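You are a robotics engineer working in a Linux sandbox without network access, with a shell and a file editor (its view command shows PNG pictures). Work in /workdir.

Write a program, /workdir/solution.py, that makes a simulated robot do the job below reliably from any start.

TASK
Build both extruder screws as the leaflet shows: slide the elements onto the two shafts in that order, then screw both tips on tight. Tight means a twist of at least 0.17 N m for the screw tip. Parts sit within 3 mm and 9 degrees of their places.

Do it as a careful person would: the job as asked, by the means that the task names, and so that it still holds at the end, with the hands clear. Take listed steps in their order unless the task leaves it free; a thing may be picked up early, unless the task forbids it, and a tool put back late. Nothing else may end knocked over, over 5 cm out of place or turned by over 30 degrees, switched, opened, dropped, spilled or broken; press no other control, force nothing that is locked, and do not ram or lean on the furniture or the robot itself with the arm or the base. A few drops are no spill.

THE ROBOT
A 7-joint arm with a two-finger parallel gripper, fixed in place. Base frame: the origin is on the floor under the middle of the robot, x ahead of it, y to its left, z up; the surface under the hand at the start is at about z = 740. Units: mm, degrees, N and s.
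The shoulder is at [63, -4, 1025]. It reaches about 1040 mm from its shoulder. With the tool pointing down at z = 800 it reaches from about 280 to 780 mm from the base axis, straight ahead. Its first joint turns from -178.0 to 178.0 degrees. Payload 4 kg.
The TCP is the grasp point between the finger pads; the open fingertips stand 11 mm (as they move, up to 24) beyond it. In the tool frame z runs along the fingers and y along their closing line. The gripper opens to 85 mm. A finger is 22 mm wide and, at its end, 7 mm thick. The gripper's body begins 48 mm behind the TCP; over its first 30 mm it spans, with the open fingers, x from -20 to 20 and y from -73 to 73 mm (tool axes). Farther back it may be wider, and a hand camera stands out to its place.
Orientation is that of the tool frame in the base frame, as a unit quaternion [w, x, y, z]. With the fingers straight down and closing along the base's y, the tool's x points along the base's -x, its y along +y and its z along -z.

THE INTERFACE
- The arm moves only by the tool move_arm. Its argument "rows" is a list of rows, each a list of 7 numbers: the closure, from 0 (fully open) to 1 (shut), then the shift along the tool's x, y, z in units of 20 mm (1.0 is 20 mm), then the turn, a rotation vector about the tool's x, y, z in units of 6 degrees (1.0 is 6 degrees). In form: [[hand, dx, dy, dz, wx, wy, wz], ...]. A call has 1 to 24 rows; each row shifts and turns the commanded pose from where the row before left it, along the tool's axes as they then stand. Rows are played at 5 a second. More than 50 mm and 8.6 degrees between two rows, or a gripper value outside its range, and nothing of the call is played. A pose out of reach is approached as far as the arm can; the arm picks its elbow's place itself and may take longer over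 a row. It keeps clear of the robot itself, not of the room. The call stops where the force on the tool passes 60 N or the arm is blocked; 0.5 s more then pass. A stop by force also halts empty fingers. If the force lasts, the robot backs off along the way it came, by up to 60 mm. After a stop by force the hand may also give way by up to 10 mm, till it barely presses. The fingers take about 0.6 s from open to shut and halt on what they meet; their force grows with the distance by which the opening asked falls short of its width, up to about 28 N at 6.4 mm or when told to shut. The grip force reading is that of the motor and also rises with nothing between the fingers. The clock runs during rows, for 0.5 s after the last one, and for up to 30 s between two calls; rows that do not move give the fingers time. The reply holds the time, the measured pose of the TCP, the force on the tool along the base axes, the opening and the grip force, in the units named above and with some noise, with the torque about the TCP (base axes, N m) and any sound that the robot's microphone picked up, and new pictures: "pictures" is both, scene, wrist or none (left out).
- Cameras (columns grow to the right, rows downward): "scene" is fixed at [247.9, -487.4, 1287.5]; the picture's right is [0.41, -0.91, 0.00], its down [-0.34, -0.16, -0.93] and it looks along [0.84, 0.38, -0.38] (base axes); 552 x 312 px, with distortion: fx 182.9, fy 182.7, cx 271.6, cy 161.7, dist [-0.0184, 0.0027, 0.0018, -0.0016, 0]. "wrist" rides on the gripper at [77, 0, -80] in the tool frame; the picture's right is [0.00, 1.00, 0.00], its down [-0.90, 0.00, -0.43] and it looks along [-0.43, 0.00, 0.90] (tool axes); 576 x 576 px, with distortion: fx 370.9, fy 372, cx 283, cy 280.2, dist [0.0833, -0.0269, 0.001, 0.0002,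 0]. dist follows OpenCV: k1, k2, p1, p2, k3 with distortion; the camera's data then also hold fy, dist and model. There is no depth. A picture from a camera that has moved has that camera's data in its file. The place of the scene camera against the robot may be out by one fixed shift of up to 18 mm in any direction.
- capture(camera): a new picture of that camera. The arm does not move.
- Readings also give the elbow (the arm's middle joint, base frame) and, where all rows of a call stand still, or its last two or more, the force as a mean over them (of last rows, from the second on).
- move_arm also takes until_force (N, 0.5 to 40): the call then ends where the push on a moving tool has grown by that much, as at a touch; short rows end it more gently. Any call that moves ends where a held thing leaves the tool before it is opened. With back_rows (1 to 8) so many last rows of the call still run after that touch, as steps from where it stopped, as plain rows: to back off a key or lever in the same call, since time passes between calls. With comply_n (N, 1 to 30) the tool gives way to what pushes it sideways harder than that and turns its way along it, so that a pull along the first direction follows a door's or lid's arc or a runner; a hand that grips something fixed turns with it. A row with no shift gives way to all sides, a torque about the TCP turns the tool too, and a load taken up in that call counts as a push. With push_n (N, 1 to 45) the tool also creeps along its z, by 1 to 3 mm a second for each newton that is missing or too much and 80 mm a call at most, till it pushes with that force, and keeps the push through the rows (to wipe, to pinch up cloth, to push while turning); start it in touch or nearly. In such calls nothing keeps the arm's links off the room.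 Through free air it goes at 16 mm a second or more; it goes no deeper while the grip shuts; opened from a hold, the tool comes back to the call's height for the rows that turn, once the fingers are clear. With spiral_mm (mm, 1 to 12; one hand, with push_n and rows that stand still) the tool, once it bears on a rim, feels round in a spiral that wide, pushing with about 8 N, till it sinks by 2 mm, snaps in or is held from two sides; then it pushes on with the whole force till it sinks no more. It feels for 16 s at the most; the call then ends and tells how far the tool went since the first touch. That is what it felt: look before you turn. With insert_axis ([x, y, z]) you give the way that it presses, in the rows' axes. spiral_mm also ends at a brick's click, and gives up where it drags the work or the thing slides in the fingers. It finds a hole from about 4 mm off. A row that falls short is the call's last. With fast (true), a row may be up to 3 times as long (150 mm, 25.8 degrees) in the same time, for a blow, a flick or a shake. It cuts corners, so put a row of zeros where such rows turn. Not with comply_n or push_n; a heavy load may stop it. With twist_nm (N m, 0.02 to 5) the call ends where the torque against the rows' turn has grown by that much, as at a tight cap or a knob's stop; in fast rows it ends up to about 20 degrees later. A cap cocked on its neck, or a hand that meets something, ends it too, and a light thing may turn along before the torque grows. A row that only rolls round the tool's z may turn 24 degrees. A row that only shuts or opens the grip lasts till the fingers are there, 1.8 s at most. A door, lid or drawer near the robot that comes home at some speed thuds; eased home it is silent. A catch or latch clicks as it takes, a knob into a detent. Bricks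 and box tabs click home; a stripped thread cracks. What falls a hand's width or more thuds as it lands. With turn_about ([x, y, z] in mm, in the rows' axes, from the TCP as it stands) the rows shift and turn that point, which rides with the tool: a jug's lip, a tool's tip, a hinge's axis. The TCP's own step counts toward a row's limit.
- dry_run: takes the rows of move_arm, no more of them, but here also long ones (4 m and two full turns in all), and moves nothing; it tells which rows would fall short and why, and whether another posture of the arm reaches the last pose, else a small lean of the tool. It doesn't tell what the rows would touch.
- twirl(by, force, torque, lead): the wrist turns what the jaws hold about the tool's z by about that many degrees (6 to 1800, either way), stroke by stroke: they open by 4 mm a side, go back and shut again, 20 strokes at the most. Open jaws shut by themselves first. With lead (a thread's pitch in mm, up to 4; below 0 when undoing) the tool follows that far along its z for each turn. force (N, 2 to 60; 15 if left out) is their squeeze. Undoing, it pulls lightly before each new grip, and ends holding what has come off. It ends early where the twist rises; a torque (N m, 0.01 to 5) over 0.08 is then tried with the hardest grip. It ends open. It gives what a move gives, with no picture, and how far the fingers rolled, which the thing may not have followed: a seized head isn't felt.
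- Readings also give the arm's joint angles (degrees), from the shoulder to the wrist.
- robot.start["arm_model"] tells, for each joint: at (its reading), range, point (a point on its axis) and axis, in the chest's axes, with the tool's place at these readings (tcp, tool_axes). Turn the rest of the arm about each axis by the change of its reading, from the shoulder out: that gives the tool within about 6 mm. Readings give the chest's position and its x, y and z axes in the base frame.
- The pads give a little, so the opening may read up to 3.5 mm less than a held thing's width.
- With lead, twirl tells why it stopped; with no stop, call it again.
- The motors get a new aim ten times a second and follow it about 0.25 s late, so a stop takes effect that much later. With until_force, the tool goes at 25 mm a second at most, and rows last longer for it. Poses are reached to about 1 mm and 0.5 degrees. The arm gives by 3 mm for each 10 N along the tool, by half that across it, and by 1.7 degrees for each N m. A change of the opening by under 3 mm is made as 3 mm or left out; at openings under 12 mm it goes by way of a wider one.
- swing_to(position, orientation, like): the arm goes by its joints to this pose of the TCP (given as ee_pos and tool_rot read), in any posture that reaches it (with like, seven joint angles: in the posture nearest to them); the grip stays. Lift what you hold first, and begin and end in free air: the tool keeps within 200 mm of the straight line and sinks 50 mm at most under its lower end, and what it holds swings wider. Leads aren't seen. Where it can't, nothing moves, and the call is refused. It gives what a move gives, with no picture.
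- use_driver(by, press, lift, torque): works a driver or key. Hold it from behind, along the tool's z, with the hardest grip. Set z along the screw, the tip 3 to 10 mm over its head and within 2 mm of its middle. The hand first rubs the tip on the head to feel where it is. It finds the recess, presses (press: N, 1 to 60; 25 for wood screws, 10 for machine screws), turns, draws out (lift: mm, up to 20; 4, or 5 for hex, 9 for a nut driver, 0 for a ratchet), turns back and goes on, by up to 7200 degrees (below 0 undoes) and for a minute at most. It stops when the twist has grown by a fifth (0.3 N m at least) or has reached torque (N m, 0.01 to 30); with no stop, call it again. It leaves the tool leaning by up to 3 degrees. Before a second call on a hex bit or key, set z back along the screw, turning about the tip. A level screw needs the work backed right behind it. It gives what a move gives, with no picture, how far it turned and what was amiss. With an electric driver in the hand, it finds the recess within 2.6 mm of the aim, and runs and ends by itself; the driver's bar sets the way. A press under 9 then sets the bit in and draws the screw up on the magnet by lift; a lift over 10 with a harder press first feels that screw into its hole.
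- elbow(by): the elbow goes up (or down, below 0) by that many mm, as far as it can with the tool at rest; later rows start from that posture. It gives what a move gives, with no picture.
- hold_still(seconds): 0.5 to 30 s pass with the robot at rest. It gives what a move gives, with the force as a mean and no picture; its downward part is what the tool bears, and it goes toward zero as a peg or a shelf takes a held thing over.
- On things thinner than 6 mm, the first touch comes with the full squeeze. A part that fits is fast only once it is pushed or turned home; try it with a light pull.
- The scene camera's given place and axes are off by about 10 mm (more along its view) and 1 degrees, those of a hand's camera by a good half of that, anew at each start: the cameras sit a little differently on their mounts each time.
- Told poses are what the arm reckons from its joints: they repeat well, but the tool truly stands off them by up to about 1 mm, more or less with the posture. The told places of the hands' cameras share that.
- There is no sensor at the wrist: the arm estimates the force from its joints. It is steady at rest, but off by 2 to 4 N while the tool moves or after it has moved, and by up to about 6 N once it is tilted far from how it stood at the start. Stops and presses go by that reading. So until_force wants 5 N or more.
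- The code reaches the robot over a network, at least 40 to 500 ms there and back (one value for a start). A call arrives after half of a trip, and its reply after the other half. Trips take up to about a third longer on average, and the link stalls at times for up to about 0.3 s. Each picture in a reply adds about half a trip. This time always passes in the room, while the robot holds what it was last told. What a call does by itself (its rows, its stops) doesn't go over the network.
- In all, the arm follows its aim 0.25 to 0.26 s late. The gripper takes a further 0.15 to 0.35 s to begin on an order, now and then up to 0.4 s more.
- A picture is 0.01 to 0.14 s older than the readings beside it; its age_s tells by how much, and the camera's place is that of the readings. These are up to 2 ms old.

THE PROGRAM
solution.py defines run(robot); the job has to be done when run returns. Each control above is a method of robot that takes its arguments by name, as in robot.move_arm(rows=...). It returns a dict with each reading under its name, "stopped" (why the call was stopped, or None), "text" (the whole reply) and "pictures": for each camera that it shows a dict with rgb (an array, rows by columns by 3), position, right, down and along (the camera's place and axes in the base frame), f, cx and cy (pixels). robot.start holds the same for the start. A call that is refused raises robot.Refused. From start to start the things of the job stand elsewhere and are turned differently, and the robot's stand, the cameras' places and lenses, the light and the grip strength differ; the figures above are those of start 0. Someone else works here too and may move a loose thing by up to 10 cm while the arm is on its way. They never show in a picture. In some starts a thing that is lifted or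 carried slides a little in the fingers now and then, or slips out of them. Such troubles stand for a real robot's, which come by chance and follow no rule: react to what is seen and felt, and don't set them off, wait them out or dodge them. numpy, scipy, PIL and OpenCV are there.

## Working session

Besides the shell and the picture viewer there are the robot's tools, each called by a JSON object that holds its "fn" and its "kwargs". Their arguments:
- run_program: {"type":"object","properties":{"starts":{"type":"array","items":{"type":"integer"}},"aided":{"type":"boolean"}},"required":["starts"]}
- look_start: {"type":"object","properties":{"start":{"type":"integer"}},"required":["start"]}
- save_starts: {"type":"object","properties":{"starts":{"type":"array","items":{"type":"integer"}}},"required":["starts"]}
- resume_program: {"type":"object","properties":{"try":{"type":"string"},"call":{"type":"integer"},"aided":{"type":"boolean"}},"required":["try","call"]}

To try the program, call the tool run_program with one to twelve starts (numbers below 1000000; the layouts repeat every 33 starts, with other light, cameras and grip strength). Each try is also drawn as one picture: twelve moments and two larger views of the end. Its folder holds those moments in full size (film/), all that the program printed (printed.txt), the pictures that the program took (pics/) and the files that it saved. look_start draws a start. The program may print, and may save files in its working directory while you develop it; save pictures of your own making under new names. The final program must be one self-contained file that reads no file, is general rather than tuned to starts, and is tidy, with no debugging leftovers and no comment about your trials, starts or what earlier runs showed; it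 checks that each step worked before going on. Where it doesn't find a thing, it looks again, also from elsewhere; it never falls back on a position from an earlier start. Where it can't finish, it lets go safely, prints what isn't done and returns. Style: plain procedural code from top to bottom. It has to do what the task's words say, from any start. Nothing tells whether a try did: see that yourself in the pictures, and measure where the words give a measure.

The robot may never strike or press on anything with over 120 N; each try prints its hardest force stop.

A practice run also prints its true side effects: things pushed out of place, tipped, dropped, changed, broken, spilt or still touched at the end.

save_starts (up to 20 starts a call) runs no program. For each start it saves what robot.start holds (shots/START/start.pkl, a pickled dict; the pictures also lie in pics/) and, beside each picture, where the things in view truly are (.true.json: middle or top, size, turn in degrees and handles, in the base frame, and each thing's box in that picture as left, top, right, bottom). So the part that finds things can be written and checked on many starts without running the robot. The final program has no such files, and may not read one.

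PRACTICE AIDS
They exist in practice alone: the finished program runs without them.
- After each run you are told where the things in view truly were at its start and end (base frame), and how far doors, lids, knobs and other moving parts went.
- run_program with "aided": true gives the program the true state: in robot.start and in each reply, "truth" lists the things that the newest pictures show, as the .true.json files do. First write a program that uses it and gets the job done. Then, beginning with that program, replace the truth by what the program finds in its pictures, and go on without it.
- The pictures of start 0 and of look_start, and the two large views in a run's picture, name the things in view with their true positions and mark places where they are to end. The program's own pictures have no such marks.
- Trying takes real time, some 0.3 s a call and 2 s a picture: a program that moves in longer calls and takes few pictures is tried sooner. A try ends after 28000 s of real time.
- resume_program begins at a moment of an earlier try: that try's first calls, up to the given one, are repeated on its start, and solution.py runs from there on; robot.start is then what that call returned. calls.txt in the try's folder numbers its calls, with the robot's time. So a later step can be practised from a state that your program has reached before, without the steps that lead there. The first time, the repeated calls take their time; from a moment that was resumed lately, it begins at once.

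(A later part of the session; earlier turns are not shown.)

```bash
cd /workdir; cat src/d_*.py src/e_*.py src/f_*.py
```

```text
# ---------------------------------------------------------------- moving

def adopt_measured_pose(w):
    """Takes the measured pose as the commanded one, as the robot does after a stop."""
    w.place, w.axes = np.array(w.reading["ee_pos"], float), measured_axes(w.reading)
    heading = np.degrees(np.arctan2(w.axes[0, 1], -w.axes[1, 1]))
    rough = w.reading["joint angles"][6] + azimuth(w.place)
    w.heading = rough + wrap(heading - rough)
    w.tilt = np.degrees(np.arctan2(w.axes[2, 0], -w.axes[2, 2]))


def follow(w, poses, step, settle, **options):
    """Leads the tool along close-set poses (x, y, z, heading, tilt). Tells whether it got through without a stop.

    A free move that ends with rows at rest leaves the measured pose as the start of the next one.
    """
    change = np.diff(poses, axis=0)
    effort = np.maximum(np.linalg.norm(change[:, :3], axis=1) / step, np.linalg.norm(change[:, 3:], axis=1) / 7.5)
    effort = np.r_[0, np.cumsum(effort + 1e-9)]
    rows, place, axes = [], w.place, w.axes
    for mark in np.linspace(0, effort[-1], int(np.ceil(effort[-1])) + 1)[1:]:
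        pose = np.array([np.interp(mark, effort, column) for column in poses.T])
        spin = Rotation.from_matrix(axes.T @ tool_axes(*pose[3:])).as_rotvec(degrees=True)
        rows.append([w.closure, *(axes.T @ (pose[:3] - place) / 20).tolist(), *(spin / 6).tolist()])
        place, axes = pose[:3], tool_axes(*pose[3:])
    rows += [[w.closure, 0, 0, 0, 0, 0, 0]] * settle
    for first in range(0, len(rows), 24):
        w.reading = w.robot.move_arm(rows=rows[first:first + 24], **options)
        if w.reading["stopped"] or "out of reach" in w.reading["text"]:
            adopt_measured_pose(w)
            return False
    w.place, w.axes, (w.heading, w.tilt) = place, axes, poses[-1, 3:]
    if settle and not options:
        w.place, w.axes = np.array(w.reading["ee_pos"], float), measured_axes(w.reading)
    return True


def move(w, place, heading=None, tilt=None, step=45.0, settle=0, **options):
    """Moves the tool in a straight line."""
    goal = [*place, w.heading if heading is None else heading, w.tilt if tilt is None else tilt]
    return follow(w, np.array([[*w.place, w.heading, w.tilt], goal]), step, settle, **options)


def travel_tilt(tilt):
    return float(np.clip(tilt, 0, 35))


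def rise(w):
    """Goes straight up to the travelling height, easing a steep tilt of the hand once it is above the shafts."""
    if w.place[2] < TRAVEL_Z - 3:
        stages = [(w.place[2], w.tilt), (max(w.place[2], LEAN_Z), w.tilt), (TRAVEL_Z, travel_tilt(w.tilt))]
        follow(w, np.array([[*w.place[:2], z, w.heading, tilt] for z, tilt in stages]), 45.0, 0)


def descend(w, place, tilt):
    """Comes down from the travelling height to a place in free air."""
    stages = [[*w.place, w.heading, w.tilt], [*place[:2], LEAN_Z, w.heading, tilt], [*place, w.heading, tilt]]
    return follow(w, np.array(stages), 45.0, 2)


def travel(w, place, heading, tilt):
    """Goes round the robot, above everything on the bench, with the wrist neither too near nor too far."""
    rise(w)
    if abs(w.reading["joint angles"][4]) > 110:
        move(w, at_height(w.place, TRAVEL_Z + 80))
        swing(w, at_height(SHOULDER[:2] + 480 * direction(azimuth(w.place)), TRAVEL_Z + 80), azimuth(w.place), 0.0)
    if abs(w.reading["joint angles"][2]) > 55:
        w.reading = w.robot.elbow(by=300)
    ends = [[np.linalg.norm(p[:2] - SHOULDER[:2]), azimuth(p), p[2], h, t]
            for p, h, t in ((w.place, w.heading, w.tilt), (place, heading, tilt))]
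    out, around, z, headings, tilts = np.linspace(*ends, 60).T
    along, aside = WRIST_TO_TCP * np.sin(np.radians(tilts)) * direction(headings - around).T
    wrist = np.hypot(out - along, aside)
    wrist = np.clip(wrist, min(330, wrist[0], wrist[-1]), max(650, wrist[0], wrist[-1]))
    xy = SHOULDER[:2] + direction(around) * (along + np.sqrt(np.maximum(wrist ** 2 - aside ** 2, 0)))[:, None]
    return follow(w, np.column_stack([xy, z, headings, tilts]), 45.0, 1)


def set_opening(w, opening):
    closure = float(1 - opening / FULL_OPENING)
    if closure != w.closure:
        w.closure = closure
        w.reading = w.robot.move_arm(rows=[[closure, 0, 0, 0, 0, 0, 0]] * 2)


def roll(w, opening, heading):
    """Sets the opening, then turns the upright hand briskly about its own axis."""
    w.closure = float(1 - opening / FULL_OPENING)
    count = int(np.ceil(abs(heading - w.heading) / 22))
    rows = [[w.closure, 0, 0, 0, 0, 0, float(w.heading - heading) / count / 6]] * count
    w.reading = w.robot.move_arm(rows=[[w.closure, 0, 0, 0, 0, 0, 0]] * 2 + rows)
    w.heading, w.axes = heading, tool_axes(heading, 0.0)
    if w.reading["stopped"]:
        adopt_measured_pose(w)


def swing(w, place, heading, tilt):
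    """Goes by the joints to a pose in free air, ending with the elbow up."""
    q = Rotation.from_matrix(tool_axes(heading, tilt)).as_quat()
    toward = azimuth(place - WRIST_TO_TCP * tool_axes(heading, tilt)[:, 2])
    try:
        w.reading = w.robot.swing_to(position=place.tolist(), orientation=np.roll(q, 1).tolist(),
                                     like=[float(toward), 15, 0, 80, 0, 85 - float(tilt), float(heading - toward)])
    except w.robot.Refused:
        return
    adopt_measured_pose(w)


def tcp_for_camera(w, camera_place, heading, tilt):
    return camera_place - tool_axes(heading, tilt) @ w.camera_in_tool


def look_from_above(w, target, heading=None, height=420.0, by_joints=False):
    """A view with a point of the bench in the middle of the part that the fingers leave free."""
    out = np.linalg.norm(target[:2] - SHOULDER[:2])
    camera = SHOULDER[:2] + direction(azimuth(target)) * np.clip(out, 470, 620)
    heading = azimuth(target) if heading is None else heading
    tilt = 9.5 + np.degrees(np.arctan2((target[:2] - camera) @ direction(heading), height))
    place = tcp_for_camera(w, at_height(camera, TABLE_Z + height), heading, tilt)
    if by_joints:
        swing(w, place, heading, tilt)
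    travel(w, place, heading, tilt)
    return take_view(w)


def look_along(w, target, heading, tilt, above_axis):
    """A view with the target that many degrees above the camera's axis."""
    slant = np.radians(tilt - 25.5 + above_axis)
    place = tcp_for_camera(w, target, heading, tilt)
    place += np.r_[-np.tan(slant) * direction(heading), 1.0] * (TRAVEL_Z - place[2])
    travel(w, place, heading, tilt)
    return take_view(w)


# ---------------------------------------------------------------- the stand

def teal_mask(rgb, white):
    r, g, b = np.moveaxis(cv2.GaussianBlur(rgb, (0, 0), 1.0) / white + 0.02, -1, 0)
    return ((r < 0.92 * g) & (b > 0.85 * g) & (b < 1.25 * g) & (g > 0.12)).astype(np.uint8)


def spot_plate(w, view):
    """The level frame of the largest teal patch that could be the plate, and whether it is all in view."""
    place, axes = camera_pose(view, w.mount)
    grid = level_grid(place + axes[:, 2] * (PLATE_Z - place[2]) / axes[2, 2], PLATE_Z, 600, 2.0)
    teal = teal_mask(sample(view.rgb, project(view, w.mount, grid)), table_colour(view))
    teal = cv2.morphologyEx(teal, cv2.MORPH_OPEN, np.ones((3, 3), np.uint8))
    teal = cv2.morphologyEx(teal, cv2.MORPH_CLOSE, np.ones((15, 15), np.uint8))
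    count, labels = cv2.connectedComponents(teal)
    patches = [grid[labels == i][:, :2] for i in range(1, count)]
    patches = [p for p in patches if 500 < len(p) < 7000]
    if not patches:
        return None, False
    nearest = min(patches, key=lambda p: np.linalg.norm(p.mean(0) - SHOULDER[:2]))
    middle, size, angle = cv2.minAreaRect(nearest.astype(np.float32))
    heading = angle if size[0] < size[1] else angle + 90
    heading = azimuth(middle) + wrap(heading - azimuth(middle), 180)
    whole = np.all(np.abs(np.sort(size) - 2 * PLATE_HALF - 6) < 20)
    return np.array([*middle, heading]), whole


def peak(scores):
    """Row, column (to a fraction of a cell) and value of the highest score; None if it lies on the border."""
    i, j = np.unravel_index(np.argmax(scores), scores.shape)
    if not (0 < i < scores.shape[0] - 1 and 0 < j < scores.shape[1] - 1):
        return None
    fraction = [(a - c) / (2 * (a + c - 2 * b) - 1e-9) for a, b, c in (scores[i - 1:i + 2, j], scores[i, j - 1:j + 2])]
    return np.array([i, j]) + fraction, scores[i, j]


def find_plate_screws(w, view, reach):
    """Pixels of the plate's corner screws that show within reach (mm) of where they are expected."""
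    step, found = 0.4, {}
    rim = np.linalg.norm(level_grid((0, 0), 0, 6.0, step), axis=-1)
    template = np.clip(4.5 - rim, 0, 1).astype(np.float32)
    sight = open_sight(view, w.mount)
    for index, screw in enumerate(from_frame(w.stand, PLATE_SCREWS)):
        grid = level_grid(screw, PLATE_Z + 1, 6.0 + reach, step)
        pixels = project(view, w.mount, grid)
        patch = sample(view.rgb, pixels)
        redness = (patch[..., 0] - patch[..., 1]) / (patch.sum(-1) + 10)
        best = peak(cv2.matchTemplate(redness, template, cv2.TM_CCOEFF_NORMED))
        if best is not None and best[1] > 0.75 and sample(sight, pixels).min() > 0.5:
            found[index] = project(view, w.mount, at_height(screw + best[0] * step - reach, PLATE_Z + 1))
    return found


def fit_stand(w, views, reach):
    """Fits the stand's place and the camera's seat on its mount to the plate's screws in all views."""
    sightings = [(view, find_plate_screws(w, view, reach)) for view in views]
    sightings = [(view, list(found), np.array(list(found.values()))) for view, found in sightings if len(found) > 1]
    if not sightings:
        return 0

    def misfit(x):
        screws = at_height(from_frame(x[6:9], PLATE_SCREWS), PLATE_Z + 1 + x[9])
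        errors = [(project(view, x[:6], screws[which]) - pixels).ravel() for view, which, pixels in sightings]
        return np.concatenate(errors + [x[:3] / 12, x[3:6] / 1.5, x[9:] / 2])

    fit = least_squares(misfit, np.r_[w.mount, w.stand, 0.0], loss="soft_l1", f_scale=0.7)
    w.mount, w.stand = fit.x[:6], fit.x[6:9]
    return int(np.sum(np.abs(fit.fun[:-7]).reshape(-1, 2).max(1) < 2))


# ---------------------------------------------------------------- the leaflet and the loose parts

def find_leaflet(w, views):
    """The level frame at the middle of the leaflet's foot, behind the stand; None if none shows."""
    us, vs = np.arange(100.0, 400.0), np.arange(-380.0, 381.0, 4.0)
    best = (0.0, None)
    shades = [np.log(v.rgb.sum(-1) + 10) for v in views]
    sights = [bench_sight(w, v) for v in views]
    for turn in np.arange(-12.0, 12.1, 1.0):
        frame = w.stand + [0, 0, turn]
        points = at_height(from_frame(frame, np.stack(np.meshgrid(us, vs, indexing="ij"), -1)), TABLE_Z)
        total, weight = 0.0, 0.01
        for view, shade, sight in zip(views, shades, sights):
            pixels = project(view, w.mount, points)
            seen = cv2.erode(sample(sight, pixels), np.ones((9, 1), np.uint8))
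            total = total + seen * np.gradient(cv2.GaussianBlur(sample(shade, pixels), (3, 5), 1.0), axis=0)
            weight = weight + seen
        edge = np.clip(np.abs(total / weight) / 0.02, 0, 1)
        line = cv2.blur(edge, (int(2 * LEAFLET_HALF / 4), 1), borderType=cv2.BORDER_CONSTANT)
        rows = np.flatnonzero(line.max(1) > 0.7)
        if len(rows):
            row = rows[0] + np.argmax(line[rows[0]:rows[0] + 4].max(1))
            foot = np.array([*from_frame(frame, [us[row], vs[np.argmax(line[row])]]), frame[2]])
            score = line[row].max() + (us[-1] - into_frame(w.stand, foot)[0]) / 100
            best = max(best, (score, foot), key=lambda pair: pair[0])
    return best[1]


def column_outline(middle, radius, low, high):
    ring = middle + radius * direction(np.arange(0, 360, 30))
    return np.vstack([at_height(ring, low), at_height(ring, high)])


def plate_sight(w, view):
    """Mask of the pixels that neither the hand nor the shafts fill."""
    mask = open_sight(view, w.mount)
    for shaft, top in zip(from_frame(w.stand, SHAFTS), w.stack_top):
        for column in (column_outline(shaft, 19, PLATE_Z, top), column_outline(shaft, 10, top, SHAFT_TOP_Z + 2)):
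            blot(mask, outline_in_view(view, w.mount, column))
    return mask


def bench_sight(w, view):
    """Mask of the pixels that neither the hand, the stand nor the leaflet fills."""
    mask = plate_sight(w, view)
    solids = [(w.stand, box_corners(*[(-half - 1, half + 1) for half in PLATE_HALF], (TABLE_Z, PLATE_Z)))]
    if w.leaflet is not None:
        sheet = [[u, side * (LEAFLET_HALF + 6), z] for u, z in ((-4, TABLE_Z), (185, 1006)) for side in (-1, 1)]
        solids.append((w.leaflet, np.array(sheet)))
    for frame, corners in solids:
        blot(mask, outline_in_view(view, w.mount, at_height(from_frame(frame, corners), corners[:, 2])))
    return mask


def outline_in_view(view, mount, corners):
    """Pixels whose hull covers the part of a convex solid that lies in the camera's field."""
    share = np.linspace(0, 1, 25)[:, None, None, None]
    points = (corners[:, None] * share + corners[None] * (1 - share)).reshape(-1, 3)
    place, axes = camera_pose(view, mount)
    q = (points - place) @ axes
    inside = np.abs(q[:, :2]).max(1) < 1.3 * q[:, 2]
    return project(view, mount, points[inside]) if inside.any() else np.full((1, 2), -9.0)


def disc(inner, outer, step):
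    rim = np.linalg.norm(level_grid((0, 0), 0, outer, step), axis=-1)
    kernel = ((rim >= inner) & (rim <= outer)).astype(np.float32)
    return kernel / kernel.sum()


def round_brush(radius):
    return (disc(0, radius, 1.0) > 0).astype(np.uint8)


def colour_masks(relative):
    """Which pixels have each kind's colour; relative holds colours as multiples of the bench's."""
    r, g, b = np.moveaxis(relative, -1, 0)
    warm = r > 1.3 * b
    return {"reverse": b > 1.5 * r, "mixing": warm & (g > 0.67 * r), "tip": (r > 1.6 * b) & (g <= 0.67 * r),
            "kneading": ~warm & (b < 1.5 * r) & (r > 0.8 * g) & (g < 0.5)}


def find_bore(w, view, xy):
    """The middle of the dark hole in the top face of a conveying element near xy, or None if none shows."""
    step = 0.75
    grid = level_grid(xy, TABLE_Z + HEIGHT["conveying"], 24, step)
    shade = np.log(sample(view.rgb, project(view, w.mount, grid)).sum(-1) + 20)
    quarters = np.array_split(direction(np.arange(0, 360, 15)), 4)
    rims = [np.mean([window(shade, 9 * d / step, 33) for d in quarter], axis=0) for quarter in quarters]
    hole = window(cv2.filter2D(shade, -1, disc(0, 6, step)), np.zeros(2), 33)
    best = peak(np.min(rims, axis=0) + np.mean(rims, axis=0) - 2 * hole)
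    return xy + (best[0] - 16) * step if best and best[1] > 1.0 else None


def identify(w, view, sight, xy, ground):
    """Kind and middle of the part near xy; ground is the bench's colour there.

    The middle is None where the look is not clear: steel with no bore in view, or a patch too long for a part.
    """
    grid = level_grid(xy, TABLE_Z + 10, 60, 1.0)
    pixels, points = project(view, w.mount, grid), grid[..., :2]
    relative = cv2.GaussianBlur(sample(view.rgb, pixels), (0, 0), 0.75) / ground + 0.03
    seen, near = sample(sight, pixels) > 0.99, np.linalg.norm(points - xy, axis=-1) < 22
    masks = {kind: (mask & seen).astype(np.uint8) for kind, mask in colour_masks(relative).items()}
    kind = max(("reverse", "mixing", "tip"), key=lambda kind: masks[kind][near].sum())
    if masks[kind][near].sum() < 110:
        # Shaded steel is dark too, but over less of its area and not bluish like a kneading block.
        dark = relative[near & (cv2.morphologyEx(masks["kneading"], cv2.MORPH_OPEN, round_brush(5)) > 0)]
        bluish = dark[:, 2].sum() / dark[:, 0].sum() - 1 if len(dark) > 100 else 0.0
        kind = "kneading" if len(dark) + 4000 * bluish > 350 else "conveying"
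    if kind == "conveying":
        return kind, find_bore(w, view, xy)
    _, labels = cv2.connectedComponents(masks[kind])
    patch = labels == np.argmax(np.bincount(labels[near & (labels > 0)]))
    length = max(cv2.minAreaRect(points[patch].astype(np.float32))[1])
    if length > 100:
        return kind, None
    hull = cv2.moments(cv2.convexHull((points[patch & (near | (length < 44))] - xy).astype(np.float32)))
    middle = xy + np.array([hull["m10"], hull["m01"]]) / max(hull["m00"], 1)
    place, _ = camera_pose(view, w.mount)
    return kind, middle + (place[:2] - middle) * (min(HEIGHT[kind], 20) / 2 - 10) / (place[2] - TABLE_Z - 10)


def new_part(kind, xy, doubt=5.0, askew=False):
    """A loose part. Once inspected it stands (with a yaw), lies on its side (with its axis's heading) or is askew.

    top points from its foot to its top, where that is known; failed lists the grasps that did not get it.
    """
    return SimpleNamespace(kind=kind, xy=xy, doubt=doubt, yaw=None, certainty=0.0, axis=None, askew=askew,
                           top=np.zeros(3), failed=[])


def ground_z(w, xy):
    return PLATE_Z if np.all(np.abs(into_frame(w.stand, xy)) < PLATE_HALF) else TABLE_Z


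def in_work_area(w, points):
    u, v = np.moveaxis(into_frame(w.stand, points), -1, 0)
    return (np.abs(u) < 380) & (np.abs(v) < 560) & (np.linalg.norm(points[..., :2] - SHOULDER[:2], axis=-1) > 200)


def bench_map(w, view, sight, step):
    """A view as seen from straight above: its points, which are seen, which are busy and the ground's colour."""
    place, _ = camera_pose(view, w.mount)
    height, white = place[2] - PART_MIDDLE_Z, table_colour(view)
    grid = level_grid(place, PART_MIDDLE_Z, step * round(0.9 * height / step), step)
    pixels = project(view, w.mount, grid)
    seen = sample(sight, pixels) > 0.99
    rgb = sample(cv2.GaussianBlur(view.rgb, (0, 0), max(0.6, 220 / height)), pixels)
    filled = np.where(seen[..., None], rgb, white)[::2, ::2].astype(np.uint8)
    ground = cv2.resize(cv2.medianBlur(filled, 27), rgb.shape[1::-1]).astype(np.float32) + 1
    tint, relative = np.log(ground / white), np.log((rgb + 2) / ground)
    is_bench = (np.ptp(tint, axis=-1) < 0.15) & (tint.mean(-1) > -0.7)
    slope = np.hypot(*np.gradient(np.log(rgb.mean(-1) + 8))) / step
    busy = (slope > 0.035) | (np.abs(relative.mean(-1)) > 0.33) | (np.ptp(relative, axis=-1) > 0.25) | ~is_bench
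    busy = cv2.morphologyEx((busy & seen).astype(np.float32), cv2.MORPH_CLOSE, round_brush(3 / step))
    slant = np.linalg.norm(grid[..., :2] - place[:2], axis=-1) / height
    return SimpleNamespace(points=grid[..., :2], pixels=pixels, seen=seen, busy=busy * seen, ground=ground,
                           doubt=height / 400 + 2 * slant, usable=is_bench & (slant < 0.8) & in_work_area(w, grid))


def spot_strays(w, view, kind):
    """Places on the plate or at the leaflet's foot where a part of that kind seems to lie."""
    place, _ = camera_pose(view, w.mount)
    sight, white, found = plate_sight(w, view), table_colour(view), []
    zones = [(w.stand, PLATE_HALF - 2, PLATE_Z)]
    if w.leaflet is not None and kind != "conveying":
        zones.append((w.leaflet, (24, LEAFLET_HALF + 20), PART_MIDDLE_Z))
    for frame, halves, z in zones:
        points = from_frame(frame, np.stack(np.meshgrid(*[np.arange(-h, h + 1.0) for h in halves], indexing="ij"), -1))
        pixels = project(view, w.mount, at_height(points, z))
        rgb = sample(view.rgb, pixels)
        odd = (teal_mask(rgb, white) == 0) & colour_masks(rgb / white + 0.03).get(kind, True)
        odd = (odd & (sample(sight, pixels) > 0.99)).astype(np.uint8)
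        for operation, radius in ((cv2.MORPH_CLOSE, 2), (cv2.MORPH_OPEN, 7 if kind == "conveying" else 3)):
            odd = cv2.morphologyEx(odd, operation, round_brush(radius))
        count, labels = cv2.connectedComponents(odd)
        middles = [points[labels == i].mean(0) for i in range(1, count) if 250 < np.sum(labels == i) < 1600]
        found += [xy + (place[:2] - xy) * (ground_z(w, xy) + 13 - z) / (place[2] - z) for xy in middles]
    return found


def spot_parts(w, view, least_seen):
    """The parts of which a view shows at least that share, and a test for places where it shows bare bench."""
    step, sight = 1.5, bench_sight(w, view)
    bench = bench_map(w, view, sight, step)

    def shares(mask):
        rings = [disc(0, 10.5, step), disc(0, 18, step), disc(25.5, 33, step)]
        return np.array([cv2.filter2D(mask.astype(np.float32), -1, ring, borderType=cv2.BORDER_CONSTANT) for ring in rings])

    seen, parts = shares(bench.seen), []
    bare = (seen[0] > 0.8) & (shares(bench.busy)[0] < 0.3 * seen[0])
    # The second round finds parts that touch those of the first, and takes only those that show clearly.
    for first_round in (True, False):
        core, body, around = shares(bench.busy * sample(sight, bench.pixels)) / (seen + 1e-3)
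        score = core * seen[0] + body * seen[1] - around
        tops = (score == cv2.dilate(score, np.ones((21, 21), np.uint8))) & (core > 0.75) & (body > 0.42) & (around < 0.3)
        for i, j in zip(*np.nonzero(tops & bench.usable & (seen[1] > least_seen) & (seen[2] > 0.4))):
            kind, xy = identify(w, view, sight, bench.points[i, j], bench.ground[i, j])
            doubt = bench.doubt[i, j] + 25 * (1 - seen[1, i, j])
            if xy is None and kind == "conveying" and first_round and seen[1, i, j] > 0.8:
                xy, doubt = bench.points[i, j], doubt + 2
            if xy is not None and all(np.linalg.norm(xy - part.xy) > SAME_PLACE for part in parts):
                parts.append(new_part(kind, xy, doubt))
                blot(sight, project(view, w.mount, column_outline(xy, 15, TABLE_Z, TABLE_Z + HEIGHT[kind])))

    def is_bare(xy):
        i, j = np.round((xy - bench.points[0, 0]) / step).astype(int)
        return 0 <= min(i, j) and max(i, j) < len(bare) and bare[i, j]

    return parts, is_bare
```

```bash
cd /workdir; cat src/g_*.py src/h_*.py
```

```text
# ---------------------------------------------------------------- measuring one part

def level_patch(w, view, xy, z, reach):
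    """The picture about a point as seen from straight above, as slopes of each colour's logarithm per mm."""
    place, _ = camera_pose(view, w.mount)
    pixel = np.linalg.norm(at_height(xy, z) - place) / view.focal[0]
    step = 0.25 if pixel < 0.6 else 0.4
    grid = level_grid(xy, z, step * round((reach + 24) / step), step)
    rgb = cv2.GaussianBlur(sample(view.rgb, project(view, w.mount, grid)), (0, 0), 0.6 * pixel / step)
    slopes = np.array(np.gradient(np.log(rgb + 15), axis=(0, 1)), np.float32) / step * max(1.0, pixel / 0.5)
    roughness = np.sqrt(np.mean(slopes ** 2, axis=-1).sum(0))
    noise = 0.03 + 1.5 * np.median(roughness)
    return SimpleNamespace(xy=xy, points=grid[..., :2], step=step, size=2 * int(reach / step) + 1, rgb=rgb, slopes=slopes,
                           roughness=roughness / (roughness + noise), noise=noise, camera=place - at_height(xy, z),
                           doubled=np.sum((slopes[0] + 1j * slopes[1]) ** 2, axis=-1))


def rim_scores(patch, angles, length, rims):
    """For each middle within reach, how clearly edges run along rims given as (radius, depth, weight)."""
    step, total = patch.step, 0.0
    offsets = level_grid((0, 0), 0, step * np.ceil(length / 2 / step + 1), step)[..., :2]
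    for angle in angles:
        normal = direction(angle)
        line = np.maximum(1 - np.abs(offsets @ normal) / step, 0) * (np.abs(offsets @ direction(angle + 90)) < length / 2)
        slope = (normal[0] * patch.slopes[0] + normal[1] * patch.slopes[1]).astype(np.float32)
        edge = np.sqrt(np.mean(cv2.filter2D(slope, -1, line / line.sum()) ** 2, axis=-1))
        edge = edge / (edge + patch.noise)
        for radius, depth, weight in rims:
            sunk = depth / (patch.camera[2] + depth)
            for side in (-1, 1):
                offset = side * radius * (1 - sunk) * normal + sunk * patch.camera[:2]
                total = total + weight * window(edge, offset / step, patch.size)
    return total / (2 * len(angles))


def best_middle(patch, scores):
    best = peak(scores)
    return (patch.xy, 0.0) if best is None else (patch.xy + (best[0] - patch.size // 2) * patch.step, best[1])


def body_points_of(kind, axis):
    """Points whose hull is a part on the bench, about its middle: upright, or lying with its top toward axis."""
    half, around = HEIGHT[kind] / 2, direction(np.arange(0, 360, 15))
    rings = [(12, -half), (12, half - 16), (3, half)] if kind == "tip" else [(13.5, -half), (13.5, half)]
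    points = np.vstack([at_height(radius * around, z) for radius, z in rings])
    return points if axis is None else points @ tool_axes(axis, 90).T


def outline_scores(patch, solid, points):
    """For each middle within reach, how well a map of what looks solid fills the outline of the given points."""
    size = len(solid) - patch.size + 1
    outside = np.ones((size, size), np.float32)
    corners = patch.camera[:2] + (points[:, :2] - patch.camera[:2]) * patch.camera[2] / (patch.camera[2] - points[:, 2:])
    blot(outside, corners[:, ::-1] / patch.step + size // 2)
    return cv2.matchTemplate(solid.astype(np.float32), 1 - outside, cv2.TM_CCOEFF_NORMED)


def solid_map(patch, kind):
    """How much each point of a patch looks like a part of that kind rather than like the bench."""
    relative = np.log(patch.rgb + 10) - np.log(np.median(patch.rgb[[0, -1]], axis=(0, 1)) + 10)
    shade = relative.mean(-1)
    if kind == "conveying":
        return np.minimum(np.abs(shade - cv2.GaussianBlur(shade, (0, 0), 1.0 / patch.step)), 0.03)
    if kind == "kneading":
        return np.clip(shade / np.percentile(shade, 5), 0.55, 0.8)
    return np.clip((relative[..., 2] - relative[..., 0]) * (1 if kind == "reverse" else -1), 0, 0.6)


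def measure_lying(w, view, kind, xy, reach):
    """Middle and axis of a part that lies on its side near xy, or None if none shows there."""
    patch = level_patch(w, view, xy, TABLE_Z + RADIUS[kind], reach)
    solid = solid_map(patch, kind)
    if kind == "conveying":
        flights = patch.doubled[np.linalg.norm(patch.points - xy, axis=-1) < 14]
        if np.abs(flights.sum()) < 0.3 * np.abs(flights).sum():
            return None
        axes, least = [np.degrees(np.angle(flights.sum())) / 2 - FLIGHT_ANGLE], 0.55
    else:
        standing = body_points_of(kind, None) + [0, 0, HEIGHT[kind] / 2 - RADIUS[kind]]
        axes = np.arange(0.0, 360.0 if kind == "tip" else 180.0, 4.0)
        least = max(0.7, outline_scores(patch, solid, standing).max() - 0.02)
    fits = [(*best_middle(patch, outline_scores(patch, solid, body_points_of(kind, axis))), axis) for axis in axes]
    middle, score, axis = max(fits, key=lambda fit: fit[1])
    return SimpleNamespace(xy=middle, axis=axis) if score > least else None


def bore_facing(patch, middle):
    """The direction of the bore's flats (modulo 60 degrees), from the edges round its middle."""
    strength = np.clip(9.5 - np.linalg.norm(patch.points - middle, axis=-1), 0, 1) * np.abs(patch.doubled) ** 0.5
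    return np.degrees(np.angle(np.sum(strength * np.exp(3j * np.angle(patch.doubled))))) / 6


def flank_strength(w, view, middle, z, lobes):
    """How clearly the two flanks of an oval top face show if its lobes point that way."""
    around = np.arange(-57.0, 58.0, 3.0)
    radius = 10.3 + 0.00094 * around ** 2
    outward = direction(lobes + np.array([[90.0], [270.0]]) + around)
    shade = np.log(cv2.GaussianBlur(view.rgb.mean(-1), (0, 0), 0.6) + 15)
    inside, outside = (sample(shade, project(view, w.mount, at_height(middle + (radius[:, None] + out) * outward, z)))
                       for out in (-0.45, 0.45))
    edge = np.abs(gaussian_filter1d(inside - outside, 2, mode="nearest"))
    return np.mean(edge / (edge + 0.05))


def measure_part(w, view, kind, xy, foot_z, reach):
    """Middle and turn of an upright part within reach (mm) of xy, or None if none shows there."""
    top_z = foot_z + HEIGHT[kind]
    patch = level_patch(w, view, xy, top_z, reach)
    if kind == "tip":
        outline = body_points_of(kind, None) - [0, 0, HEIGHT[kind] / 2]
        middle, score = best_middle(patch, outline_scores(patch, solid_map(patch, kind), outline))
        return SimpleNamespace(xy=middle, yaw=0.0, certainty=1.0, bore=0.0) if score > 0.75 else None
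    face = window(cv2.filter2D(patch.roughness, -1, disc(9, 10, patch.step)), np.zeros(2), patch.size)
    rims = [(BORE_MOUTH, 0, 0.5), (BORE, 1, 0.3), (BORE, HEIGHT[kind], 0.2)]
    facing = bore_facing(patch, xy)
    for _ in range(2):
        middle, score = best_middle(patch, rim_scores(patch, facing + np.array([0, 60, 120]), 6.5, rims) - face)
        facing = bore_facing(patch, middle)
    if score < 0.1:
        return None
    yaws = facing + np.array([0, 60, 120])
    strengths = np.array([flank_strength(w, view, middle, top_z, yaw + TOP_LOBES.get(kind, 0)) for yaw in yaws])
    certainty = np.ptp(np.sort(strengths)[1:])
    return SimpleNamespace(xy=middle, yaw=yaws[np.argmax(strengths)], certainty=certainty, bore=score)


def is_upside_down(w, view, kind, seen, top_z):
    """Whether the face that shows is an element's foot. Only two kinds have ends that differ."""
    if kind == "kneading":
        top, foot = (max(flank_strength(w, view, seen.xy, top_z, seen.yaw + lobes + turn) for turn in (0, 60, 120))
                     for lobes in (TOP_LOBES[kind], 0))
        return foot > top
    if kind == "mixing":
        around = np.arange(0.0, 360.0, 2.0)
        teeth = at_height(seen.xy + np.array([12.6, 13.2, 13.8])[:, None, None] * direction(seen.yaw + around), top_z)
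        colour = np.log(sample(view.rgb, project(view, w.mount, teeth)) + 10).mean(0)
        return (colour[:, 0] - colour[:, 2]) @ np.sin(np.radians(12 * around)) < 0
    return False


def note_sighting(part, seen):
    """Takes over a new measurement, but keeps the lobes of an earlier one that showed them more clearly."""
    same_flats = part.yaw is not None and abs(wrap(seen.yaw - part.yaw, 60)) < 12
    if same_flats and part.certainty > seen.certainty:
        part.xy, part.yaw = seen.xy, part.yaw + wrap(seen.yaw - part.yaw, 60)
    else:
        part.xy, part.yaw, part.certainty = seen.xy, seen.yaw, seen.certainty


def inspect_part(w, view, part):
    """Measures a loose part. Tells whether it stands or lies on the bench."""
    if ground_z(w, part.xy) > TABLE_Z:
        return False
    standing = measure_part(w, view, part.kind, part.xy, TABLE_Z, 8)
    lying = None if standing and standing.bore > 0.19 else measure_lying(w, view, part.kind, part.xy, 9)
    if lying:
        part.xy, part.axis, part.yaw = lying.xy, lying.axis, None
        if part.kind == "tip":
            part.top = at_height(direction(part.axis), 0)
    elif standing:
        part.axis = None
        note_sighting(part, standing)
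    return bool(lying or standing)


def stands(part):
    return part.axis is None and not part.askew


def new_foot_on_shaft(w, before, after, shaft):
    """The foot height of what has come onto a shaft between two views from one place; None if nothing has."""
    seat, xy = w.stack_top[shaft], w.shafts[shaft]
    zs = np.arange(seat, SHAFT_TOP_Z + 2)
    facing = np.degrees(np.arctan2(after.place[1] - xy[1], after.place[0] - xy[0]))
    ring = xy + 11 * direction(facing + np.arange(-70, 71, 5))
    points = at_height(np.broadcast_to(ring, (len(zs), *ring.shape)), zs[:, None])
    old, new = (sample(cv2.GaussianBlur(view.rgb, (0, 0), 1.5), project(view, w.mount, points)) / table_colour(view)
                for view in (before, after))
    change = np.percentile(np.abs(np.log((new + 0.08) / (old + 0.08))).max(-1), 70, axis=1)
    # Steel on the steel collar shows faintly, and mostly against the plate behind it.
    least, slack = (0.22, 85) if seat == SEAT_Z else (0.45, 3)
    changed = np.flatnonzero(np.convolve(change > least, np.ones(12), "valid") == 12)
    if not len(changed):
        return None
    return seat if changed[0] < slack else min(zs[changed[0]] + 8, HEX_TOP_Z)


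# ---------------------------------------------------------------- choosing how to hold the hand

def box_surface(box, spacing):
    ticks = [np.linspace(low, high, int(np.ceil((high - low) / spacing)) + 1) for low, high in box]
    points = np.stack(np.meshgrid(*ticks, indexing="ij"), -1).reshape(-1, 3)
    return points[np.any(np.isclose(points[:, :, None], np.array(box, float)), axis=(1, 2))]


def finger_points(opening):
    return np.vstack([box_surface(box, 4 if box[2][1] > 0 else 8) for box in finger_boxes(opening)])


def body_points():
    """The gripper's body, the camera and the wrist, in the tool frame."""
    boxes = [((-21, 21), (-40, 40), (-80, -48)), ((-55, -30), (-20, 20), (-127, -78)),
             ((30, 100), (-20, 20), (-122, -78)), ((30, 82), (-46, 46), (-168, -132))]
    ring = 39 * direction(np.arange(0, 360, 15))
    return np.vstack([box_surface(box, 9) for box in boxes] + [at_height(ring, z) for z in np.arange(-80, -330, -10.0)])


def gap(beside, above):
    """Distance to an upright solid, from the distances beside it and above it."""
    return np.where((beside > 0) & (above > 0), np.hypot(beside, above), np.maximum(beside, above))


def shaft_columns(w, which=(0, 1)):
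    shafts = from_frame(w.stand, SHAFTS)
    return [(shafts[i], radius, top) for i in which
            for radius, top in ((17.5, SEAT_Z), (14.5, w.stack_top[i]), (7.0, SHAFT_TOP_Z))]


def neighbour_columns(w, part):
    return [(other.xy, RADIUS[other.kind] + (1 if stands(other) else 5), ground_z(w, other.xy) + 29)
            for other in w.parts if other is not part and np.linalg.norm(other.xy - part.xy) < 180]


def clearance(w, points, columns):
    """Least distance of each set of points from the columns, the plate, the leaflet and the back of the bench."""
    x, y, z = np.moveaxis(points.astype(np.float32), -1, 0)
    u, v = np.moveaxis(np.abs(into_frame(w.stand, points)) - PLATE_HALF, -1, 0)
    least = gap(gap(u, v), z - PLATE_Z)
    if w.leaflet is not None:
        u, v = np.moveaxis(into_frame(w.leaflet, points), -1, 0)
        least = np.minimum(least, gap(np.abs(v) - LEAFLET_HALF, 0.57 * (z - TABLE_Z) - 0.82 * u) - 3)
        least = np.minimum(least, np.minimum(gap(100 - u, z - 890), 180 - u))
    for xy, radius, top in columns:
        least = np.minimum(least, gap(np.hypot(x - xy[0], y - xy[1]) - radius, z - top))
    return least.min(-1)


def may_lean(w, part):
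    """Whether a part is so near to something else that it may be leaning on it."""
    return clearance(w, at_height([part.xy], PART_MIDDLE_Z), neighbour_columns(w, part)) < RADIUS[part.kind] + 3


def reach_cost(place, fingers, least_bend=-30):
    """0 where the arm takes that TCP place and finger direction with ease, inf where it cannot."""
    wrist = place - WRIST_TO_TCP * fingers - SHOULDER
    out, span = np.hypot(wrist[..., 0], wrist[..., 1]), np.linalg.norm(wrist, axis=-1)
    rise = np.arctan2(wrist[..., 2], out)
    upper = rise + np.arccos(np.clip((UPPER_ARM ** 2 + span ** 2 - FOREARM ** 2) / (2 * UPPER_ARM * span), -1, 1))
    fore = rise - np.arccos(np.clip((FOREARM ** 2 + span ** 2 - UPPER_ARM ** 2) / (2 * FOREARM * span), -1, 1))
    along = np.sum(wrist[..., :2] * fingers[..., :2], -1) / out
    bend = np.degrees(np.arctan2(along * np.sin(fore) - fingers[..., 2] * np.cos(fore),
                                 along * np.cos(fore) + fingers[..., 2] * np.sin(fore)))
    cost = np.maximum(span - 690, 0) / 15 + np.maximum(15 - bend, 0) / 12 + np.maximum(np.degrees(upper) - 78, 0) / 6
    return np.where((span < 728) & (span > 275) & (bend > least_bend) & (bend < 112) & (upper < np.radians(87)), cost, np.inf)


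def grasp_offset(heading, tilt, back=0.0):
    """From the foot of a part's axis to the TCP that grasps it, with the fingertips just off the bench."""
    cos, sin = direction(tilt)
    return at_height(-(12 * sin + back) * direction(heading), 2 + 24 * cos + 11 * abs(sin))


def pose_costs(xy, foot_z, headings, tilt, back):
    """TCP places, tool axes and reach costs for a part with its foot at one place, for many headings."""
    axes = np.array([tool_axes(h, tilt) for h in headings])
    places = at_height(xy, foot_z) + grasp_offset(headings, tilt, back)
    high = np.array([tool_axes(h, travel_tilt(tilt))[:, 2] for h in headings])
    cost = reach_cost(places, axes[:, :, 2]) + np.maximum(reach_cost(at_height(places, LEAN_Z), axes[:, :, 2]),
                                                          reach_cost(at_height(places, TRAVEL_Z), high, 3))
    return places, axes, cost + ((headings - azimuth(xy)) / 75) ** 4 / 3


def tightness(room, ample):
    return np.where(room > 0.5, 12 * (np.maximum(ample - room, 0) / ample) ** 2, np.inf)


def clear_grasps(w, part, headings, tilt, back, width):
    """Those of the grasps at the given headings that are clear of everything and within reach, with their costs."""
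    foot_z = ground_z(w, part.xy)
    places, axes, cost = pose_costs(part.xy, foot_z, headings, tilt, back)
    ok = np.isfinite(cost) & (np.abs(headings - azimuth(part.xy)) < 140)
    if not ok.any():
        return []
    columns = shaft_columns(w) + neighbour_columns(w, part)
    opening = width + (13 if stands(part) else 19)
    fingers, body = (clearance(w, places[ok, None] + points @ axes[ok].transpose(0, 2, 1), columns)
                     for points in (finger_points(opening), body_points()))
    costs = cost[ok] + tightness(fingers, 9) + tightness(body - 2, 14) + TILTS.get(tilt, 0)
    for failed in part.failed:
        costs += np.maximum(6 - np.hypot(headings[ok] - failed.heading, tilt - failed.tilt) / 6, 0)
    return [SimpleNamespace(kind=part.kind, foot_z=foot_z, heading=heading, tilt=tilt, release_tilt=tilt, back=back,
                            width=width, opening=opening, cost=cost, direct=False)
            for heading, cost in zip(headings[ok], costs) if np.isfinite(cost)]


def all_round(xy):
    return azimuth(xy) + np.arange(-135.0, 136.0, 5.0)


def upright_grasps(w, part, tables):
    """Grasps for a standing part. One is direct if the part can go from it to the shaft without being set down."""
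    options = [option for tilt in TILTS for back in {0.0, 4.0 * (tilt > 20) - 4.0 * (tilt < 0)}
               for option in clear_grasps(w, part, all_round(part.xy), tilt, back, 2 * RADIUS[part.kind])]
    for option in options:
        if part.kind == "tip":
            onward = IMPOSSIBLE if option.tilt else 0.0
        elif option.tilt not in tables:
            onward = IMPOSSIBLE
        elif part.yaw is None:
            onward = tables[option.tilt].costs.min()
        else:
            onward = threading_plan(w, tables[option.tilt], part.kind, part.yaw - option.heading)[0]
        option.direct = onward < DETOUR
        option.cost += min(onward, DETOUR) + abs(option.back) / 4
    return options


def swinging_grasps(w, part, headings, way, back):
    """Grasps after which the fingers are swung by a quarter turn, or nearly so, before they open.

    way is 1 to raise the end toward the heading, -1 to raise the other and 0 where either will do.
    """
    options = []
    for tilt in TILTS:
        release_tilt = np.clip(tilt + 90 * (way or np.sign(11 - tilt)), -40, 62)
        if abs(release_tilt - tilt) > 60:
            for option in clear_grasps(w, part, headings, tilt, back, 2 * RADIUS[part.kind]):
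                option.release_tilt = release_tilt
                option.cost += (90 - abs(release_tilt - tilt)) / 5
                options.append(option)
    return options


def righting_grasps(w, part):
    """Grasps that stand a lying part up."""
    options = []
    for end in (0, 180):
        heading = azimuth(part.xy) + wrap(part.axis + end - azimuth(part.xy))
        way = np.round(direction(heading) @ part.top[:2])
        for option in swinging_grasps(w, part, heading + np.arange(-20, 21, 5), way, 6.0 * way * (part.kind == "tip")):
            option.cost += ((option.heading - heading) / 8) ** 2
            options.append(option)
    return options


def shifting_grasps(w, part):
    """Grasps that hold a part in whatever way, only to take it to a better place."""
    options = [option for tilt in TILTS for back in np.array([0.0, 4.0, 8.0, 11.0]) * (1 if tilt >= 0 else -1)
               for option in clear_grasps(w, part, all_round(part.xy), tilt, back, 2 * RADIUS[part.kind])]
    for option in options:
        skew = 0.0 if part.axis is None else wrap(option.heading - part.axis, 90)
        option.cost += DETOUR + (skew / 12) ** 2 + (option.back / 3) ** 2
    return options


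def threading_table(w, shaft, tilt):
    """For each heading: the cost of lowering an element along a shaft, and how low its foot can be taken."""
    xy, seat = from_frame(w.stand, SHAFTS[shaft]), w.stack_top[shaft]
    headings = azimuth(xy) + np.arange(-120.0, 121.0, 5.0)
    columns = shaft_columns(w, [1 - shaft]) + shaft_columns(w, [shaft])[2:]
    hand = np.vstack([finger_points(42.0)[::3], body_points()])
    depths, costs = np.unique(np.maximum(seat, [836.0, 850.0, 862.0, 878.0, 898.0])), []
    for depth in depths:
        places, axes, cost = pose_costs(xy, depth, headings, tilt, 2.0)
        room = clearance(w, places[:, None] + hand @ axes.transpose(0, 2, 1), columns)
        costs.append(maximum_filter1d(np.minimum(cost + tightness(room - 3, 8), IMPOSSIBLE), 3) + (depth - depths[0]) / 8)
    return SimpleNamespace(headings=headings, costs=np.min(costs, axis=0), depths=depths[np.argmin(costs, axis=0)])


def threading_plan(w, table, kind, turn):
    """Cost, heading and lowest foot height for an element whose lobes are turned that far from the hand's heading."""
    period = 60 if kind == "mixing" else 180
    headings = w.stand[2] + 90 - wrap(turn, period) + period * np.arange(-6, 7)
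    costs = np.interp(headings, table.headings, table.costs, left=IMPOSSIBLE, right=IMPOSSIBLE)
    heading = headings[np.argmin(costs)]
    return costs.min(), heading, table.depths[np.argmin(np.abs(table.headings - heading))]


def choose_grasp(w, part, tables):
    if part.askew:
        options = shifting_grasps(w, part)
    elif part.axis is not None:
        options = righting_grasps(w, part) + shifting_grasps(w, part)
    elif part.top[2] < -0.7:
        options = swinging_grasps(w, part, all_round(part.xy), 0, 0.0) + shifting_grasps(w, part)
    else:
        options = upright_grasps(w, part, tables) or shifting_grasps(w, part)
    return min(options, key=lambda option: option.cost, default=None)
```

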